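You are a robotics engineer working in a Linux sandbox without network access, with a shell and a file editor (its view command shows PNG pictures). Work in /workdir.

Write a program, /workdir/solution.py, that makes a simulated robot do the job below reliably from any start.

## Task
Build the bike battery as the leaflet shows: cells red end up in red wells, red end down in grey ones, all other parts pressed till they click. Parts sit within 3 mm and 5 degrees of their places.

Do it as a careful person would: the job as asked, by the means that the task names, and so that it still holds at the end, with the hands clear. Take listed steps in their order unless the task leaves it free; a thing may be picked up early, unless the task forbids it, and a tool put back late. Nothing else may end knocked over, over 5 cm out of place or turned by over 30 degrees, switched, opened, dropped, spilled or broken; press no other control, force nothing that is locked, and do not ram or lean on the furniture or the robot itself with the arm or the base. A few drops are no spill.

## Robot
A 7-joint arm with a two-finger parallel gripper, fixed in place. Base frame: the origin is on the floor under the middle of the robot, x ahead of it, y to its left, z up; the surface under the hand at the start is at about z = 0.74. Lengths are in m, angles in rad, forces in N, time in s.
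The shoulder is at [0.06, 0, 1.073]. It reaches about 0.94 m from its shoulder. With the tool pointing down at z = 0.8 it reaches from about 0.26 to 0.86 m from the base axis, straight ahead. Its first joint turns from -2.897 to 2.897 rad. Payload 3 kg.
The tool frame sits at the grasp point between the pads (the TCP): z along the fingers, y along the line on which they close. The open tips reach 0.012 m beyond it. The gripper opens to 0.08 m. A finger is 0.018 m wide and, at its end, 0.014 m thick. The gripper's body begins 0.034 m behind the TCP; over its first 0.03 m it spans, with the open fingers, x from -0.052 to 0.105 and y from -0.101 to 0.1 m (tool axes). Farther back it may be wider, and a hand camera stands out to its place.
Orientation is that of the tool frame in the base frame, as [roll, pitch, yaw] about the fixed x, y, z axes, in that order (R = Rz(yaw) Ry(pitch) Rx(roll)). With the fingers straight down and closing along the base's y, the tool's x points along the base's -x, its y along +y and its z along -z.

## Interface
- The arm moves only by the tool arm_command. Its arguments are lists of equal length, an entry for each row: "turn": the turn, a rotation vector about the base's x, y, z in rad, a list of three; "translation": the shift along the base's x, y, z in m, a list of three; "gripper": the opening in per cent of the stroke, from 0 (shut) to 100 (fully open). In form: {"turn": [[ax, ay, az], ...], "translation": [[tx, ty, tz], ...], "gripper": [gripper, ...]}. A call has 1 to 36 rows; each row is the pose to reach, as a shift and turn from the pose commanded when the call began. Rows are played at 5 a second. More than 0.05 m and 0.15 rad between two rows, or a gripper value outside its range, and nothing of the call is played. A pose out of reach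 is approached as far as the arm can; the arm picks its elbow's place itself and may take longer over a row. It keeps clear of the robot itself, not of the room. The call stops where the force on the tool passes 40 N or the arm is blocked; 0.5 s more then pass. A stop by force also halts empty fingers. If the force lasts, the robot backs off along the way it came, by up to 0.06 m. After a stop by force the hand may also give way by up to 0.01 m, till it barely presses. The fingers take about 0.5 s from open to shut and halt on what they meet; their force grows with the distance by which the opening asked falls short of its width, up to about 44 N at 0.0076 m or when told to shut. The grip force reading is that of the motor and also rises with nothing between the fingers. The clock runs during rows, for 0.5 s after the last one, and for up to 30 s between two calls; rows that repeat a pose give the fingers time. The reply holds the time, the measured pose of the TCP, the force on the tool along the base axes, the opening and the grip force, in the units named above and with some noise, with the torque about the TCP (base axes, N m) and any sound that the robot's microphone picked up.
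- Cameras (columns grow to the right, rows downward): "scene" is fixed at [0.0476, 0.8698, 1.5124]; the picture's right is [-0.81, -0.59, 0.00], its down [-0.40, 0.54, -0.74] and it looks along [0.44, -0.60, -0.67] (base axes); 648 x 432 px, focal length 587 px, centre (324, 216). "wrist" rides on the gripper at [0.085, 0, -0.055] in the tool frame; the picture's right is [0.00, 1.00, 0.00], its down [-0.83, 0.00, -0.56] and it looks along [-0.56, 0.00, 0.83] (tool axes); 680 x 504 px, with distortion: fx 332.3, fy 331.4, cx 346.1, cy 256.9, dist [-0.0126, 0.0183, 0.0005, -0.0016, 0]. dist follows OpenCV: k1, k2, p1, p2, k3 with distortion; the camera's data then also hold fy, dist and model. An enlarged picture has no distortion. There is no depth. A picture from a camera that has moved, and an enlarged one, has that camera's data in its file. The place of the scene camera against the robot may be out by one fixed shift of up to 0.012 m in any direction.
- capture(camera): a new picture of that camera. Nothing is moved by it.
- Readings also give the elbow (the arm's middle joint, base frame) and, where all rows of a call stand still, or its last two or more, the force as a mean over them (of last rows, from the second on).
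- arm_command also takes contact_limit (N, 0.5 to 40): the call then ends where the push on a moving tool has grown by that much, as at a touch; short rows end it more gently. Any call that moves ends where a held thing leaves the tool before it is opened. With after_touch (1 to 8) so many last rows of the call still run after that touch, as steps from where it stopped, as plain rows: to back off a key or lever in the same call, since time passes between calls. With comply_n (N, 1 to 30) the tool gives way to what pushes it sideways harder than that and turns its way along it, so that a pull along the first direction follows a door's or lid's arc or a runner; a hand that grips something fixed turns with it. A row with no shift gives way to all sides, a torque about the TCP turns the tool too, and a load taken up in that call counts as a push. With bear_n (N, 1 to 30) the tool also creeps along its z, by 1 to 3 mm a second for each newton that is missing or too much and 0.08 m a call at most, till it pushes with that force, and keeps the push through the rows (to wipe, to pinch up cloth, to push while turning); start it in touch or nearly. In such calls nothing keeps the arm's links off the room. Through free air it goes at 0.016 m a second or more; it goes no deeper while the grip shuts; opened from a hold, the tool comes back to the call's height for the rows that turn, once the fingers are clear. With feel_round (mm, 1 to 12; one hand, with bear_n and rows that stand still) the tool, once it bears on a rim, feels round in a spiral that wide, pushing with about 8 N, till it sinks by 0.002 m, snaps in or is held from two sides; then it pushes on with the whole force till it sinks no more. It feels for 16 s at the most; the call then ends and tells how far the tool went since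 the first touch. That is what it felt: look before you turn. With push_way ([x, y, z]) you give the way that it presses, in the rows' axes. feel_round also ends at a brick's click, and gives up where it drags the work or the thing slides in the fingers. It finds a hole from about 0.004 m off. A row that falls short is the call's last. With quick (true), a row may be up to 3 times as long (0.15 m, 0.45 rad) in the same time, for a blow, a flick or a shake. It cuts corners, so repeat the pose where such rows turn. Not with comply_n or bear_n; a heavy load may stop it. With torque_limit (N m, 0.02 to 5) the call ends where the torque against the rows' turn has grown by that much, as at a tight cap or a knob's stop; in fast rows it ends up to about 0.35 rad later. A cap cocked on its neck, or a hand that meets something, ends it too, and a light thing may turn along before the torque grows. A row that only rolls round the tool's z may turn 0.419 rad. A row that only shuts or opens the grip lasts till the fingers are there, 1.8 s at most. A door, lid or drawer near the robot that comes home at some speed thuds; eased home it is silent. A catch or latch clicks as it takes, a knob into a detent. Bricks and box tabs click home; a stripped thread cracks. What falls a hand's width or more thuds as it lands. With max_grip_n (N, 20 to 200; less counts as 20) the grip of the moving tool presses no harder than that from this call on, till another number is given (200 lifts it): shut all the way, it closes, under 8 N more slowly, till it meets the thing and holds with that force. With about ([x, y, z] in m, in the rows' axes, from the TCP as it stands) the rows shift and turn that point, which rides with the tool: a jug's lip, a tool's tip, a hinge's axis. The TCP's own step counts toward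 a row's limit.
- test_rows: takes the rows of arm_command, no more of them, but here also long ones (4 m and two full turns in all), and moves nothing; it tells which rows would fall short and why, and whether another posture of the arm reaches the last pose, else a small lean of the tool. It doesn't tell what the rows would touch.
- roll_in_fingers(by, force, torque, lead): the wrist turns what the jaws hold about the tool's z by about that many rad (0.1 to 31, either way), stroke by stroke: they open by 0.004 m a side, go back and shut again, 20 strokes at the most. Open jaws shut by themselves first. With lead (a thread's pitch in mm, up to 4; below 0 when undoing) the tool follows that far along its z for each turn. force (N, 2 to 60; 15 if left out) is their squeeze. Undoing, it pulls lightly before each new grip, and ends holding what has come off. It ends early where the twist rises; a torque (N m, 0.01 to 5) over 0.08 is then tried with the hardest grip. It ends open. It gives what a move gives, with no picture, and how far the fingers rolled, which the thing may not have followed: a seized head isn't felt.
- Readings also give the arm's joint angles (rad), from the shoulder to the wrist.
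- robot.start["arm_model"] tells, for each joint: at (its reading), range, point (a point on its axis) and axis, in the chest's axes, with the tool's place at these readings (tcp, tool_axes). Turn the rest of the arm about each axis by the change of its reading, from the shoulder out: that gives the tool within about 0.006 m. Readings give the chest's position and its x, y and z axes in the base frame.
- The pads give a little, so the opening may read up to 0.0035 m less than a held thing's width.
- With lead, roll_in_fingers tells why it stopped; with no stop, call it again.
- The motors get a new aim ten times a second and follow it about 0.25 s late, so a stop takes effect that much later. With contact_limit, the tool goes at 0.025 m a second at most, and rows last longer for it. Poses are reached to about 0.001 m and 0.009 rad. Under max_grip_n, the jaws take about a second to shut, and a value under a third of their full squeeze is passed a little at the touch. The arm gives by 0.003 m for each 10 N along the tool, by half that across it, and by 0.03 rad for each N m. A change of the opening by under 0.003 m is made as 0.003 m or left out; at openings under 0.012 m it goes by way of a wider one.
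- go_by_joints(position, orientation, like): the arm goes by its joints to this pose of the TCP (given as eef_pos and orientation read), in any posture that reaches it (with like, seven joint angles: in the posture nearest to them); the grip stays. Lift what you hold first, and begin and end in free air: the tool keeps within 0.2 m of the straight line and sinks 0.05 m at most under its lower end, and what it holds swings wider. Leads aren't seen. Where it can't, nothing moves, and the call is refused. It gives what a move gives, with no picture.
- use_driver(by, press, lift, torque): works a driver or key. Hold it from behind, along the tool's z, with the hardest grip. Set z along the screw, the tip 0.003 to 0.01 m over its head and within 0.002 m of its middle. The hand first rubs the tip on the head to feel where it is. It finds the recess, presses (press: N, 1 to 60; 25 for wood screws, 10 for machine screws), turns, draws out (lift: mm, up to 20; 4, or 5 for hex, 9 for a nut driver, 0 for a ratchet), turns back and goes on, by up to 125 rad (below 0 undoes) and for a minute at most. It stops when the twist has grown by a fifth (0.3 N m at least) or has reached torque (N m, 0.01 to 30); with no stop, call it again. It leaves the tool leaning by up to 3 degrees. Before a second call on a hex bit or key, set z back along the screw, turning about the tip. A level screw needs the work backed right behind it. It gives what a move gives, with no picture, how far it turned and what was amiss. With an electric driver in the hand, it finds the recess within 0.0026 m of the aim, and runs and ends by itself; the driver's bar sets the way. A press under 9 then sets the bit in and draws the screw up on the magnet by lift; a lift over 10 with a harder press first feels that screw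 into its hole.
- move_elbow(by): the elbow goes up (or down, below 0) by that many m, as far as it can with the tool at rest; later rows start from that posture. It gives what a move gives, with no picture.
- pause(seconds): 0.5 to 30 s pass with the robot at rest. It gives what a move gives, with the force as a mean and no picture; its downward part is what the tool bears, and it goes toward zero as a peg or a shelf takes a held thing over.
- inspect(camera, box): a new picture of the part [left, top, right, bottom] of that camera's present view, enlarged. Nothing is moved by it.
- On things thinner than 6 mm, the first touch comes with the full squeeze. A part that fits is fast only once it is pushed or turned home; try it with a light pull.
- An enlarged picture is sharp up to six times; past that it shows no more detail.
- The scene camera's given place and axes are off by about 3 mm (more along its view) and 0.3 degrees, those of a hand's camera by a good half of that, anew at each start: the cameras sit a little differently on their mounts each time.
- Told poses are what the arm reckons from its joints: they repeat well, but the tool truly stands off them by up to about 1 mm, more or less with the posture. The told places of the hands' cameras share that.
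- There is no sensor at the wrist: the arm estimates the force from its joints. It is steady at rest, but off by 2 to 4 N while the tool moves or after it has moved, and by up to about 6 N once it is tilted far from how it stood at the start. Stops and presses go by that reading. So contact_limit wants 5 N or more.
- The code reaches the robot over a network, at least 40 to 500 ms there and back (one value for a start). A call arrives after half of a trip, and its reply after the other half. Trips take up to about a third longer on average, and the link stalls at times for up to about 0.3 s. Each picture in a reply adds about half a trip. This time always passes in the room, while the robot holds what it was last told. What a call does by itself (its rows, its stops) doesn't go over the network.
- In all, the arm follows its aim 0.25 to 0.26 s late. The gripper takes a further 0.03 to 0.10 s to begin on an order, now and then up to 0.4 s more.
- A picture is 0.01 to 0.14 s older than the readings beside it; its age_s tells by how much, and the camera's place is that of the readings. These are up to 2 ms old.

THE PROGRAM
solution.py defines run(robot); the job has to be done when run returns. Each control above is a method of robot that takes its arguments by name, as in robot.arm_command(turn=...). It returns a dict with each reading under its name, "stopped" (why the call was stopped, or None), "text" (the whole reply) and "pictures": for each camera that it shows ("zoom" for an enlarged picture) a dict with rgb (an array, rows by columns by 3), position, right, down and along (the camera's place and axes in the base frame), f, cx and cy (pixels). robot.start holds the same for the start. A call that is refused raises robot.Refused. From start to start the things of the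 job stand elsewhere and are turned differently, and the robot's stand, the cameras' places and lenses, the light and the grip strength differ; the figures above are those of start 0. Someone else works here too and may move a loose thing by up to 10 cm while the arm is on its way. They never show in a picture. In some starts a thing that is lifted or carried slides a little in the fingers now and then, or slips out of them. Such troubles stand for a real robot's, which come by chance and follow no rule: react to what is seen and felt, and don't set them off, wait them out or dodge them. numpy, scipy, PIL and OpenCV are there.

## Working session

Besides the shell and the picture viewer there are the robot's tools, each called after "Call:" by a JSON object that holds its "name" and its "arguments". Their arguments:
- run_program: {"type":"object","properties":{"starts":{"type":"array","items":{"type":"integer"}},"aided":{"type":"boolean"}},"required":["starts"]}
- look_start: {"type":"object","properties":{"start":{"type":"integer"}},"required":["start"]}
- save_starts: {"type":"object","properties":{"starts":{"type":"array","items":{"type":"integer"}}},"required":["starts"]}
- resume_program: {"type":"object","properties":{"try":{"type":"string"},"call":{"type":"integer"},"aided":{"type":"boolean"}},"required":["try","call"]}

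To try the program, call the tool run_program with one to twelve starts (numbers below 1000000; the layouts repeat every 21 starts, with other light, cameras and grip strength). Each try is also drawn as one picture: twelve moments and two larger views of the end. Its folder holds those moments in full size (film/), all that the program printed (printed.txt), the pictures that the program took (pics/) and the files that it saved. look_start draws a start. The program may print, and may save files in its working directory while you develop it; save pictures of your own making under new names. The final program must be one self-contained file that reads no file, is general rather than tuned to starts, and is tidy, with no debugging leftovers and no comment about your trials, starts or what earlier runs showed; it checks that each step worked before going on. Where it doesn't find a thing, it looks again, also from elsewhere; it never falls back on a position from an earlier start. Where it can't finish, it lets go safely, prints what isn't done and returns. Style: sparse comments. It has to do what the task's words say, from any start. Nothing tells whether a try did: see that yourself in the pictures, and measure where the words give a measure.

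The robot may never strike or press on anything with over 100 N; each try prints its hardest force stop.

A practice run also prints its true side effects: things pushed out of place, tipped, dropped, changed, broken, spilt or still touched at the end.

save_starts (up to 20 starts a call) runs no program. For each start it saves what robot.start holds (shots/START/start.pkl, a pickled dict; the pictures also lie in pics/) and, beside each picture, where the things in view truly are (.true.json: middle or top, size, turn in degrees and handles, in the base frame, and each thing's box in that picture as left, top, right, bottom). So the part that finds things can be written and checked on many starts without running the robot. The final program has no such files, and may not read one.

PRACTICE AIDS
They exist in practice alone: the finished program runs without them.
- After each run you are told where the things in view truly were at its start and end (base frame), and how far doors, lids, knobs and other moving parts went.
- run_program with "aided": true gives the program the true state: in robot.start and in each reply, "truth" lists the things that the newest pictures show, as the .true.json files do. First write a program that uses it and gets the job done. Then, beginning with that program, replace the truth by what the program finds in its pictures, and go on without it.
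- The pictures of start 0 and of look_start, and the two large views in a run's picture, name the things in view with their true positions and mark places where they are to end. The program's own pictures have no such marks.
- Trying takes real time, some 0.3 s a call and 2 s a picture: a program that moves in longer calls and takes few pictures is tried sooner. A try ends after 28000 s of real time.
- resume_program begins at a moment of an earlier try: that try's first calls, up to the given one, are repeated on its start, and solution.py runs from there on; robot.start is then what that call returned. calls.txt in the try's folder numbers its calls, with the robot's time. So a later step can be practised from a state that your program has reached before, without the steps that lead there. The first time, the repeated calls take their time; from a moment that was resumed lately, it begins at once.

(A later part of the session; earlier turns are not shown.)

```bash
cd /workdir && ls && cat build.sh && wc -l src/*.py dev/*.py && cat src/01_base.py src/02_vision.py
```

```text
__pycache__
build.sh
dev
pics
runs
shots
solution.py
src
start0
v
#!/bin/bash
cd /workdir; cat src/0*.py $1 > solution.py; python3 -m py_compile solution.py && echo built $(wc -l < solution.py)
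   79 src/01_base.py
  249 src/02_vision.py
  160 src/03_body.py
   54 src/04_things.py
  100 src/05_arm.py
  162 src/06_world.py
   13 dev/c0.py
   10 dev/c1.py
   14 dev/g1.py
    8 dev/g2.py
   31 dev/g3.py
   20 dev/g4.py
   74 dev/geo.py
   18 dev/hand.py
   21 dev/k0.py
   13 dev/k1.py
   55 dev/lib0.py
   13 dev/tile.py
   26 dev/x_cal.py
   39 dev/x_survey.py
 1159 total
"""Builds the spare bike battery: cells, bridges, control board, fuse, socket cap and cover."""
import itertools

import cv2
import numpy as np
from scipy import ndimage
from scipy.spatial import ConvexHull
from scipy.spatial.transform import Rotation

MM = 0.001
DEG = np.pi / 180
X, Y, Z = np.eye(3)


class Trouble(Exception):
    """A step did not work out."""


# ---------------------------------------------------------------- poses

def unit(v):
    return v / np.linalg.norm(v)


def pose(R=None, p=(0, 0, 0)):
    T = np.eye(4)
    if R is not None:
        T[:3, :3] = R
    T[:3, 3] = p
    return T


def shift(*p):
    return pose(None, p[0] if len(p) == 1 else p)


def turn(vector):
    return pose(cv2.Rodrigues(np.asarray(vector, float))[0])


def turn_of(T):
    return Rotation.from_matrix(T[:3, :3]).as_rotvec()


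def inv(T):
    return pose(T[:3, :3].T, -T[:3, :3].T @ T[:3, 3])


def apply(T, points):
    return points @ T[:3, :3].T + T[:3, 3]


def frame(y, z, p=(0, 0, 0)):
    z = unit(np.asarray(z, float))
    y = unit(y - z * (y @ z))
    return pose(np.stack([np.cross(y, z), y, z], 1), p)


def heading(angle):
    return np.array([np.cos(angle), np.sin(angle), 0.0])


def apart(A, B):
    return np.linalg.norm(A[:3, 3] - B[:3, 3]), np.linalg.norm(turn_of(inv(A) @ B))


def nudged(T, x):
    """T shifted by x[:3] and turned about its own origin by x[3:], both in the outer axes."""
    return pose(turn(x[3:])[:3, :3] @ T[:3, :3], T[:3, 3] + x[:3])


def between(A, B, k):
    return nudged(A, k * np.r_[B[:3, 3] - A[:3, 3], turn_of(B @ inv(A))])


def ramp(v, low, high):
    return np.clip((v - low) / (high - low), 0, 1)


# ---------------------------------------------------------------- pictures

def colour_score(rgb, name):
    """How well colours (float, 0..1) match a named colour, from 0 to 1."""
    hsv = cv2.cvtColor(np.ascontiguousarray(rgb, np.float32).reshape(-1, 1, 3), cv2.COLOR_RGB2HSV)
    h, s, v = np.moveaxis(hsv.reshape(rgb.shape), -1, 0)

    def tint(a, b, c, d, pale, full):
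        hue = (h - a) % 360 + a
        return ramp(hue, a, b) * ramp(hue, d, c) * ramp(s, pale, full) * ramp(v * s, 0.035, 0.08)

    if name == "red":
        return tint(-28, -16, 9, 15, 0.28, 0.5)
    if name == "teal":
        return tint(125, 142, 185, 200, 0.14, 0.3)
    if name == "cell":
        return np.maximum(tint(-28, -16, 9, 15, 0.28, 0.5), tint(125, 142, 185, 200, 0.14, 0.3))
    if name == "orange":
        return np.maximum(tint(7, 12, 38, 45, 0.62, 0.78), tint(7, 12, 24, 29, 0.3, 0.45) * ramp(v, 0.8, 0.95))
    if name == "yellow":
        return tint(38, 44, 64, 72, 0.5, 0.65)
    if name == "blue":
        return tint(195, 205, 238, 250, 0.3, 0.45)
    if name == "green":
        return tint(80, 98, 146, 156, 0.25, 0.42)
    if name == "dark":
        return np.maximum(ramp(v * s, 0.14, 0.08) * ramp(v, 0.75, 0.55), 0)
    if name == "white":
        return ramp(s, 0.2, 0.12) * ramp(v, 0.45, 0.6)
    if name == "light":
        return ramp(v, 0.25, 0.5)
    return np.ones_like(v)


class View:
    """A picture with its camera. `told` is the camera's pose as given, `T` as corrected."""

    def __init__(self, picture, correction=np.eye(4)):
        self.rgb = picture["rgb"]
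        self.size = np.array(self.rgb.shape[1::-1])
        self.f = np.array([picture["f"], picture.get("fy", picture["f"])])
        self.c = np.array([picture["cx"], picture["cy"]]) - 0.5
        self.dist = np.array(picture.get("dist", np.zeros(5)), float)
        self.told = frame(np.array(picture["down"]), picture["along"], picture["position"])
        self.T = self.told @ correction
        self.hidden = []
        self.scores = {}

    def project(self, points, T=None):
        T = self.T if T is None else T
        P = (points - T[:3, 3]) @ T[:3, :3]
        depth = np.maximum(P[..., 2], 1e-3)
        x, y = P[..., 0] / depth, P[..., 1] / depth
        if self.dist.any():
            k1, k2, p1, p2, k3 = self.dist
            r = np.minimum(x * x + y * y, 4)
            s = 1 + r * (k1 + r * (k2 + r * k3))
            x, y = x * s + 2 * p1 * x * y + p2 * (r + 2 * x * x), y * s + p1 * (r + 2 * y * y) + 2 * p2 * x * y
        return np.stack([x, y], -1) * self.f + self.c

    def depth(self, points):
        return (points - self.T[:3, 3]) @ self.T[:3, 2]

    def on_level(self, pixels, z):
        K = np.array([[self.f[0], 0, self.c[0]], [0, self.f[1], self.c[1]], [0, 0, 1]])
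        flat = cv2.undistortPoints(np.asarray(pixels, float).reshape(-1, 1, 2), K, self.dist)[:, 0]
        rays = np.c_[flat, np.ones(len(flat))] @ self.T[:3, :3].T
        return self.T[:3, 3] + rays * ((z - self.T[2, 3]) / np.minimum(rays[:, 2], -1e-3))[:, None]

    def inside(self, pixels, border=0):
        return np.all((pixels >= border) & (pixels <= self.size - 1 - border), -1)

    def free(self):
        """The pixels that the fingers do not hide."""
        if "free" not in self.scores:
            mask = np.ones(self.rgb.shape[:2], np.uint8)
            for solids, T in self.hidden:
                for solid in solids:
                    cv2.fillConvexPoly(mask, cv2.convexHull(self.project(apply(T, solid.points)).astype(np.int32)), 0)
            self.scores["free"] = cv2.erode(mask, np.ones((9, 9), np.uint8))
        return self.scores["free"]

    def score(self, name):
        if name not in self.scores:
            self.scores[name] = (255 * colour_score(self.rgb / np.float32(255), name)).astype(np.uint8)
        return self.scores[name]


class Solid:
    """A convex piece of a thing, in the thing's own axes."""

    def __init__(self, points, colour=None):
        self.points = np.asarray(points, float)
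        self.colour = colour
        self.planes = np.unique(ConvexHull(self.points).equations.round(7), axis=0)
        self.middle = self.points.mean(0)
        self.radius = np.linalg.norm(self.points - self.middle, axis=1).max()

    def cuts(self, eye, points, grow):
        """Where the lines from the eye (0) through the points (1) enter the piece; inf if they miss it."""
        rays = points - eye
        entry = np.full(len(points), np.inf)
        to = self.middle - eye
        near = to @ to - (rays @ to) ** 2 / (rays * rays).sum(1) < (self.radius + 2 * abs(grow)) ** 2
        if near.any():
            gap = self.planes[:, :3] @ eye + self.planes[:, 3] - grow
            slope = rays[near] @ self.planes[:, :3].T
            t = -gap / np.where(np.abs(slope) < 1e-12, 1e-12, slope)
            first = np.where(slope < 0, t, -np.inf).max(1)
            last = np.where(slope >= 0, t, np.inf).min(1)
            entry[near] = np.where((first < last) & (last > 0), first, np.inf)
        return entry


def block(size, at=(0, 0, 0), colour=None, rounded=0.0):
    corners = np.array(list(itertools.product((-1, 1), repeat=3)))
    ball = np.array([unit(np.array(v, float)) for v in itertools.product((0, 1, 2), repeat=3) if max(v) == 2])
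    inner = np.array(size) / 2 - rounded
    points = corners[:, None] * (inner + rounded * ball) if rounded else corners * inner
    return Solid((points.reshape(-1, 3) + at) * MM, colour)


def drum(profile, centres=((0, 0),), colour=None):
    """Rings of (diameter, height) round one or more upright axes."""
    a = np.arange(40) * np.pi / 20
    rings = [np.c_[x + d / 2 * np.cos(a), y + d / 2 * np.sin(a), z + 0 * a] for d, z in profile for x, y in centres]
    return Solid(np.vstack(rings) * MM, colour)


def outline(view, solids, T, others, spacing):
    """Visible points on the outlines of the coloured pieces: places in the thing's axes, image normals, pieces."""
    eye = apply(inv(T), view.T[:3, 3])
    found = []
    for k, solid in enumerate(solids):
        world = apply(T, solid.points)
        if solid.colour is None or view.depth(world).min() < 0.02:
            continue
        pixels = view.project(world)
        ring = cv2.convexHull(pixels.astype(np.float32), returnPoints=False)[:, 0]
        a, b = ring, np.roll(ring, -1)
        side = pixels[b] - pixels[a]
        length = np.linalg.norm(side, axis=1) + 1e-9
        ends = np.cumsum(length)
        at = np.arange(spacing / 2, ends[-1], max(spacing, ends[-1] / 400))
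        i = np.searchsorted(ends, at)
        t = (1 - (ends[i] - at) / length[i])[:, None]
        points = solid.points[a[i]] * (1 - t) + solid.points[b[i]] * t
        normals = np.c_[side[i, 1], -side[i, 0]] / length[i, None]
        normals *= np.sign((normals * (pixels[a[i]] - pixels.mean(0))).sum(1))[:, None]
        keep = view.inside(view.project(apply(T, points)), 4)
        for j, other in enumerate(solids):
            if j != k and keep.any():
                same = other.colour == solid.colour
                keep &= other.cuts(eye, points, 0.3 * MM if same else -0.3 * MM) > (1e6 if same else 0.999)
        found.append((points[keep], normals[keep], np.full(keep.sum(), k)))
    if not found:
        return np.zeros((0, 3)), np.zeros((0, 2)), np.zeros(0, int)
    points, normals, piece = (np.concatenate(f) for f in zip(*found))
    keep = ~covered(view, apply(T, points), others)
    return points[keep], normals[keep], piece[keep]


def covered(view, points, others=()):
    """Which points lie behind the fingers or behind other things, given as (pieces, pose)."""
    hidden = np.zeros(len(points), bool)
    for solids, T in itertools.chain(view.hidden, others):
        back = inv(T)
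        eye, local = apply(back, view.T[:3, 3]), apply(back, points)
        for solid in solids:
            hidden |= solid.cuts(eye, local, 0.6 * MM) < 0.995
    return hidden


def find_edges(view, pixels, normals, colours, reach):
    """Looks along the normals for the step out of each piece's colour. Gives offsets in pixels and weights."""
    step = max(0.5, reach / 24)
    n = int(np.ceil(reach / step))
    pad = int(np.ceil(2.5 / step)) + 1
    t = np.arange(-n - pad, n + pad + 1) * step
    along = np.c_[-normals[:, 1], normals[:, 0]]
    strips = 0
    for side in (-1, 0, 1):
        grid = ((pixels + side * along)[:, None] + t[:, None] * normals[:, None]).astype(np.float32)
        strips = strips + cv2.remap(view.rgb, grid[..., 0], grid[..., 1], cv2.INTER_LINEAR,
                                    borderMode=cv2.BORDER_REPLICATE) / np.float32(3 * 255)
    match = np.zeros(strips.shape[:2])
    for name in set(colours):
        match[colours == name] = colour_score(strips[colours == name], name)
    slope = ndimage.gaussian_filter1d(strips, max(1, 0.8 / step), axis=1, order=1, mode="nearest") / step
    strength = np.linalg.norm(slope, axis=2)
    inner, outer = match[:, :-2 * pad], match[:, 2 * pad:]
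    middle = strength[:, pad:-pad]
    peak = (middle >= strength[:, pad - 1:-pad - 1]) & (middle >= strength[:, pad + 1:len(t) - pad + 1])
    change = np.where((colours == "any")[:, None], 1, np.maximum(inner - outer, 0))
    merit = peak * change * middle / (middle + 0.03 / max(1, step))
    best = (merit * np.exp(-0.7 * (t[pad:-pad] / reach) ** 2)).argmax(1)
    rows = np.arange(len(best))
    a, b, c = (strength[rows, best + pad + k] for k in (-1, 0, 1))
    offset = t[best + pad] + step * np.clip(0.5 * (a - c) / np.minimum(a - 2 * b + c, -1e-9), -1, 1)
    return offset, ramp(merit[rows, best], 0.1, 0.45)


def measure(view, solids, T, others, reach):
    """Edge points of a thing in one view: places, normals, measured positions along them, weights, m per pixel."""
    scale = max(view.depth(T[:3, 3]), 0.03) / view.f[0]
    points, normals, piece = outline(view, solids, T, others, max(2.5, 0.5 * MM / scale))
    if not len(points):
        return None
    pixels = view.project(apply(T, points))
    colours = np.array([s.colour or "" for s in solids])[piece]
    offset, weight = find_edges(view, pixels, normals, colours, max(reach / scale, 2))
    return points, normals, (pixels * normals).sum(1) + offset, weight, scale


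def solve(misses, weights, slack, start, width):
    """Robust least squares over x; slack is the spread expected of each entry of start + x."""
    x = np.zeros(len(slack))
    r0 = misses(x)
    free = np.flatnonzero(slack)
    J = np.stack([(misses(np.eye(len(x))[k] * 1e-5) - r0) / 1e-5 for k in free], 1)
    prior = (width / slack[free]) ** 2
    w = weights
    for k in (3, 2, 1.4, 1, 1, 1):
        w = weights / (1 + ((r0 + J @ x[free]) / (k * width)) ** 2) ** 2
        x[free] = -np.linalg.solve((J.T * w) @ J + np.diag(prior), (J.T * w) @ r0 + prior * start[free])
    return x, r0 + J @ x[free]


def fit(views, solids, T, slack, reaches, others=()):
    """Moves T till the thing's outline lies on the edges seen. Gives the pose and the share of it that does."""
    total = np.zeros(6)
    share = 0.0
    for reach in reaches:
        seen = [(v, m) for v in views for m in [measure(v, solids, T, others, reach)] if m]
        if not seen or sum(m[3].sum() for _, m in seen) < 6:
            return T, 0.0

        def misses(x):
            moved = nudged(T, x)
            return np.concatenate([((v.project(apply(moved, m[0])) * m[1]).sum(1) - m[2]) * m[4] for v, m in seen])

        weights = np.concatenate([m[3] for _, m in seen])
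        pixel = np.concatenate([np.full(len(m[3]), m[4]) for _, m in seen])
        x, left = solve(misses, weights, np.asarray(slack, float), total, max(reach / 4, 0.6 * pixel.mean()))
        T, total = nudged(T, x), total + x
        share = np.mean((weights > 0.2) & (np.abs(left) < 0.4 * MM + 1.2 * pixel))
    return T, share
```

```bash
cd /workdir && cat src/03_body.py src/04_things.py
```

```text
# ---------------------------------------------------------------- the robot's body

class Boxes:
    """Turned boxes, each with the margin that it wants round it."""

    def __init__(self, middle, axes, half, margin):
        self.middle, self.axes, self.half, self.margin = middle, axes, half, margin

    @staticmethod
    def spanning(*spans, margin=0.0):
        """From (x0, x1, y0, y1, z0, z1) in mm."""
        s = np.array(spans, float).reshape(-1, 3, 2) * MM
        return Boxes(s.mean(2), np.tile(np.eye(3), (len(s), 1, 1)), np.abs(s[..., 1] - s[..., 0]) / 2,
                     np.full(len(s), margin * MM))

    @staticmethod
    def join(many):
        many = list(many) or [Boxes.spanning()]
        return Boxes(*(np.concatenate([getattr(b, k) for b in many]) for k in ("middle", "axes", "half", "margin")))

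    def at(self, poses):
        T = np.reshape(poses, (-1, 4, 4))
        middle = np.einsum("nij,kj->nki", T[:, :3, :3], self.middle) + T[:, None, :3, 3]
        return Boxes(middle.reshape(-1, 3), (T[:, None, :3, :3] @ self.axes).reshape(-1, 3, 3),
                     np.tile(self.half, (len(T), 1)), np.tile(self.margin, len(T)))

    def lowest(self):
        return self.middle[:, 2] - (np.abs(self.axes[:, 2]) * self.half).sum(1)

    def highest(self):
        return self.middle[:, 2] + (np.abs(self.axes[:, 2]) * self.half).sum(1)

    def distance(self, points):
        local = np.einsum("nkj,kji->nki", points[:, None] - self.middle, self.axes)
        return np.linalg.norm(np.maximum(np.abs(local) - self.half, 0), axis=2)

    def gaps(self, other, enough=0.04):
        """For each box, a lower bound of its distance from the other boxes, less the margins."""
        result = np.full(len(self.middle), enough)
        margins = self.margin[:, None] + other.margin
        bound = other.distance(self.middle) - np.linalg.norm(self.half, axis=1)[:, None] - margins
        i, j = np.nonzero(bound < enough)
        if len(i):
            a, b = self.axes[i].swapaxes(1, 2), other.axes[j].swapaxes(1, 2)
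            ways = np.concatenate([a, b, np.cross(a[:, :, None], b[:, None]).reshape(-1, 9, 3)], 1)
            length = np.linalg.norm(ways, axis=2)
            gap = (np.abs(ways @ (self.middle[i] - other.middle[j])[..., None])
                   - np.abs(ways @ self.axes[i]) @ self.half[i, :, None]
                   - np.abs(ways @ other.axes[j]) @ other.half[j, :, None])[..., 0]
            gap = np.where(length > 1e-3, gap / np.maximum(length, 1e-3), -1).max(1)
            np.minimum.at(result, i, gap - margins[i, j])
        return result


STROKE = 0.08
MOUNT = frame(np.array([-0.827, 0, -0.562]), [-0.562, 0, 0.827], [0.085, 0, -0.055])
PALM = Boxes.join([
    Boxes.spanning((-22, 22, -102, 102, -65, -35), (-32, 32, -102, 102, -105, -65), (-53, -20, -15, 15, -85, -46),
                   (30, 80, -6, 6, -102, -70), margin=3),
    Boxes.spanning((-14, 14, -15, 15, -28, 1), margin=3).at(MOUNT @ shift(0, 0, 0.002)),
    Boxes.spanning((-47, 47, -47, 47, -160, -100), (-36, 36, -105, 105, -160, -105), margin=5)])
WRIST = Boxes.spanning((-140, 50, -55, 55, -85, 55), margin=10)
FOREARM = Boxes.spanning((-55, 55, -60, 130, -200, 55), (-60, 60, -60, 60, -420, -200), margin=15)


def finger_boxes(low, high=None):
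    """The room that the fingers take at an opening, or between two openings."""
    a, b = low / 2 / MM, (low if high is None else high) / 2 / MM
    steps = ((7.5, 0, 15, -8, 12), (9.5, 0, 15, -8, 9.5), (10.5, 3, 21, -16, -8), (12, 8, 27, -36, -16))
    return Boxes.spanning(*[(-x, x, s * (a + y0), s * (b + y1), z0, z1) for s in (-1, 1) for x, y0, y1, z0, z1 in steps],
                          margin=0.5)


def finger_solids(opening):
    w = opening / 2 / MM
    tip = [(x, y, z) for x in (-10, 10) for y in (-1.5, 16) for z in (-9, 11.5)]
    shank = [(x, y, z) for x in (-12, 12) for y, z in ((6, -8), (16, -8), (28, -24), (28, -40), (10, -40), (10, -24))]
    return [Solid((np.array(p) + (0, w, 0)) * (1, s, 1) * MM) for s in (-1, 1) for p in (tip, shank)]


def spins(axis, angles):
    i, j = (axis + 1) % 3, (axis + 2) % 3
    R = np.zeros(np.shape(angles) + (3, 3))
    R[..., axis, axis] = 1
    R[..., i, i] = R[..., j, j] = np.cos(angles)
    R[..., j, i] = np.sin(angles)
    R[..., i, j] = -R[..., j, i]
    return R


class Kinematics:
    """Forward and inverse kinematics of the arm, with its lengths taken from the robot's own model."""

    def __init__(self, start):
        model = start["arm_model"]
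        self.low, self.high = np.array(model["range"]).T
        T, points = np.eye(4), []
        for at, point, axis in zip(model["at"], np.array(model["point"]), np.array(model["axis"])):
            points.append(apply(T, point))
            T = T @ shift(point) @ turn(-at * unit(axis)) @ shift(-point)
        flat = np.array([1, 0, 1])
        self.shoulder = points[0] + np.round(start["chest position"], 3)
        self.upper = (points[3] - points[1]) * flat
        self.fore = (points[5] - points[3]) * flat
        self.hand = (apply(T, np.array(model["tcp"])) - points[5]) * flat

    def frames(self, q):
        """Poses of the forearm, the wrist and the tool."""
        q = np.reshape(q, (-1, 7))
        R3 = spins(2, q[:, 0]) @ spins(1, q[:, 1]) @ spins(2, q[:, 2])
        R4 = R3 @ spins(1, q[:, 3])
        R5 = R4 @ spins(2, q[:, 4])
        R6 = R5 @ spins(1, q[:, 5])
        wrist = self.shoulder + R3 @ self.upper + R4 @ self.fore
        out = np.tile(np.eye(4), (3, len(q), 1, 1))
        out[:, :, :3, :3] = R5, R6, R6 @ spins(2, q[:, 6])
        out[:, :, :3, 3] = wrist, wrist, wrist + R6 @ self.hand
        return out

    def postures(self, T, q7):
        R6 = T[:3, :3] @ spins(2, -q7)
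        back = self.shoulder - T[:3, 3] + R6 @ self.hand
        a, b = np.linalg.norm(self.upper), np.linalg.norm(self.fore)
        bend = ((back * back).sum(1) - a * a - b * b) / (2 * a * b)
        straight = np.arctan2(*self.upper[[0, 2]]) - np.arctan2(*self.fore[[0, 2]])
        q4 = straight + np.arccos(np.clip(bend, -1, 1))
        v4 = -(spins(1, -q4) @ self.upper + self.fore)
        v6 = np.einsum("nji,nj->ni", R6, back)
        ratio = v4[:, 2] / np.hypot(v6[:, 0], v6[:, 2])
        ok = (np.abs(bend) < 0.992) & (np.abs(ratio) < 1)
        R6, q4, q7, v4, v6, ratio = (np.concatenate([v[ok]] * 2) for v in (R6, q4, q7, v4, v6, ratio))
        q6 = np.repeat([1, -1], ok.sum()) * np.arccos(ratio) - np.arctan2(v6[:, 0], v6[:, 2])
        v5 = np.einsum("nij,nj->ni", spins(1, q6), v6)
        q5 = np.arctan2(v4[:, 1], v4[:, 0]) - np.arctan2(v5[:, 1], v5[:, 0])
        R3 = R6 @ spins(1, -q6) @ spins(2, -q5) @ spins(1, -q4)
        q = np.concatenate([np.stack([np.arctan2(s * R3[:, 1, 2], s * R3[:, 0, 2]), s * np.arccos(R3[:, 2, 2].clip(-1, 1)),
                                      np.arctan2(s * R3[:, 2, 1], -s * R3[:, 2, 0]), q4, q5, q6, q7], 1) for s in (1, -1)])
        centre = (self.low + self.high) / 2
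        q = (q - centre + np.pi) % (2 * np.pi) + centre - np.pi
        return q[np.all((q > self.low + 0.07) & (q < self.high - 0.07), 1)]

    def strain(self, q):
        """How awkward postures are: elbow swung aside, joints near their stops, arm stretched."""
        room = np.minimum(q - self.low, self.high - q)
        return (0.5 * q[..., 2] ** 2 + 0.05 * q[..., 4] ** 2 + (ramp(room, 0.4, 0.0) ** 2).sum(-1)
                + 1.5 * ramp(q[..., 3], 1.2, 0.5) ** 2)

    def solve(self, T, near=None):
        """The easiest posture for a pose, or the one nearest to a given posture. None if there is none."""
        def cost(q):
            return self.strain(q) if near is None else ((q - near) ** 2).sum(1) + 0.1 * self.strain(q)

        q = self.postures(T, np.arange(self.low[6], self.high[6], 0.04))
        if not len(q):
            return None
        q = np.vstack([q, self.postures(T, q[cost(q).argmin(), 6] + np.linspace(-0.04, 0.04, 21))])
        best = q[cost(q).argmin()]
        return best if abs(best[2]) < 1.5 else None


# ---------------------------------------------------------------- the things (sizes in mm)

class Kind:
    def __init__(self, name, solids, boxes):
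        self.name, self.solids, self.boxes = name, solids, boxes
        self.points = np.vstack([s.points for s in solids])


def cover_shell():
    points = block((71.9, 166.7, 100), (0, 0, 39.9), rounded=5.5).points
    points[:, 2] = np.maximum(points[:, 2], 0)
    return Solid(points, "dark")


# The case's axes: x across, y towards the charging socket, z up from the table.
FLOOR = 12
WELLS = [((2 * row - 1) * 19, (column - 2) * 26, (row + column) % 2 == 0) for column in range(5) for row in (1, 0)]
CASE = Kind("case",
            [drum([(24.06, 21), (24.06, 38)], [(x, y)], "red" if red else None) for x, y, red in WELLS]
            + [block((57, 17.5, 16), (0, -79, 20))],
            Boxes.spanning((-62, 62, -150, 126, 0, 4), (-50, 50, -138, 114, 0, 11), (-33, 33, -92, 68, 0, 19),
                           (-31, 31, -64, 64, 0, 38), (-29, 29, -88, -70, 0, 28), (-17, 17, -121, -109, 0, 28),
                           (-7, 7, 84, 98, 0, 24)))
CELL = Kind("cell", [drum([(18.3, 17.5), (18.3, 32.5)], colour="red"), drum([(18.3, -32.5), (18.3, 17.5)], colour="teal")],
            Boxes.spanning((-9, 9, -5.5, 5.5, -32.5, 32.5), (-5.5, 5.5, -9, 9, -32.5, 32.5)))
BRIDGE = Kind("bridge",
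              [drum([(24.7, 0), (24.7, 6.2)], [(0, y)], "orange") for y in (-19, 19)]
              + [drum([(24.7, 6.2), (24.7, 9.3), (23.9, 9.7)], [(0, -19), (0, 19)], "orange"),
                 block((14.5, 11.9, 14), (0, 0, 16.5), "orange", 1.2)],
              Boxes.spanning((-12, 12, -26, 26, 0, 9.5), (-8, 8, -31, 31, 0, 9.5), (-7, 7, -6, 6, 9.5, 23.5)))
BOARD = Kind("control board",
             [block((1.5, 50, 42), (0, 0, 34.9), "green"), block((10, 50, 14), (0, 0, 7))]
             + [block((4.25, 47.9, 18.9), (x, 0, 45.4), "any", 0.4) for x in (-2.87, 2.87)],
             Boxes.spanning((-5, 5, -25, 25, 0, 56)))
FUSE = Kind("fuse",
            [block((9, 29.2, 21), (0, 0, 10.5), "yellow", 1.2)] + [block((1, 8, 12.5), (0, y, -6.25), "any") for y in (-8, 8)],
            Boxes.spanning((-4.5, 4.5, -14.6, 14.6, 0, 21), (-0.5, 0.5, -12, 12, -12.5, 0)))
CAP = Kind("socket cap", [drum([(19.9, 0), (19.9, 16.3), (17.5, 17.6)], colour="blue")],
           Boxes.spanning((-10, 10, -6, 6, 0, 17.6), (-6, 6, -10, 10, 0, 17.6)))
COVER = Kind("cover", [cover_shell(), block((11.5, 70, 20), (0, 0, 96), "dark", 2), block((0.4, 109.9, 34), (-36.1, 0, 47.4), "white")],
             Boxes.spanning((-36, 36, -83.5, 83.5, 0, 90), (-6, 6, -35, 35, 90, 106)))
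TRAY = Kind("tray", [block((90, 240, 24), (0, 0, 12), "white")], Boxes.spanning((-45, 45, -120, 120, 0, 24), margin=2))
LEAFLET = Kind("leaflet", [block((2, 420, 330), (0, 0, 165), "white")], Boxes.spanning((-2, 200, -210, 210, 0, 330), margin=10))


class Thing:
    def __init__(self, kind, T):
        self.kind, self.T = kind, T
        self.placed = False

    def boxes(self):
        return self.kind.boxes.at(self.T)
```

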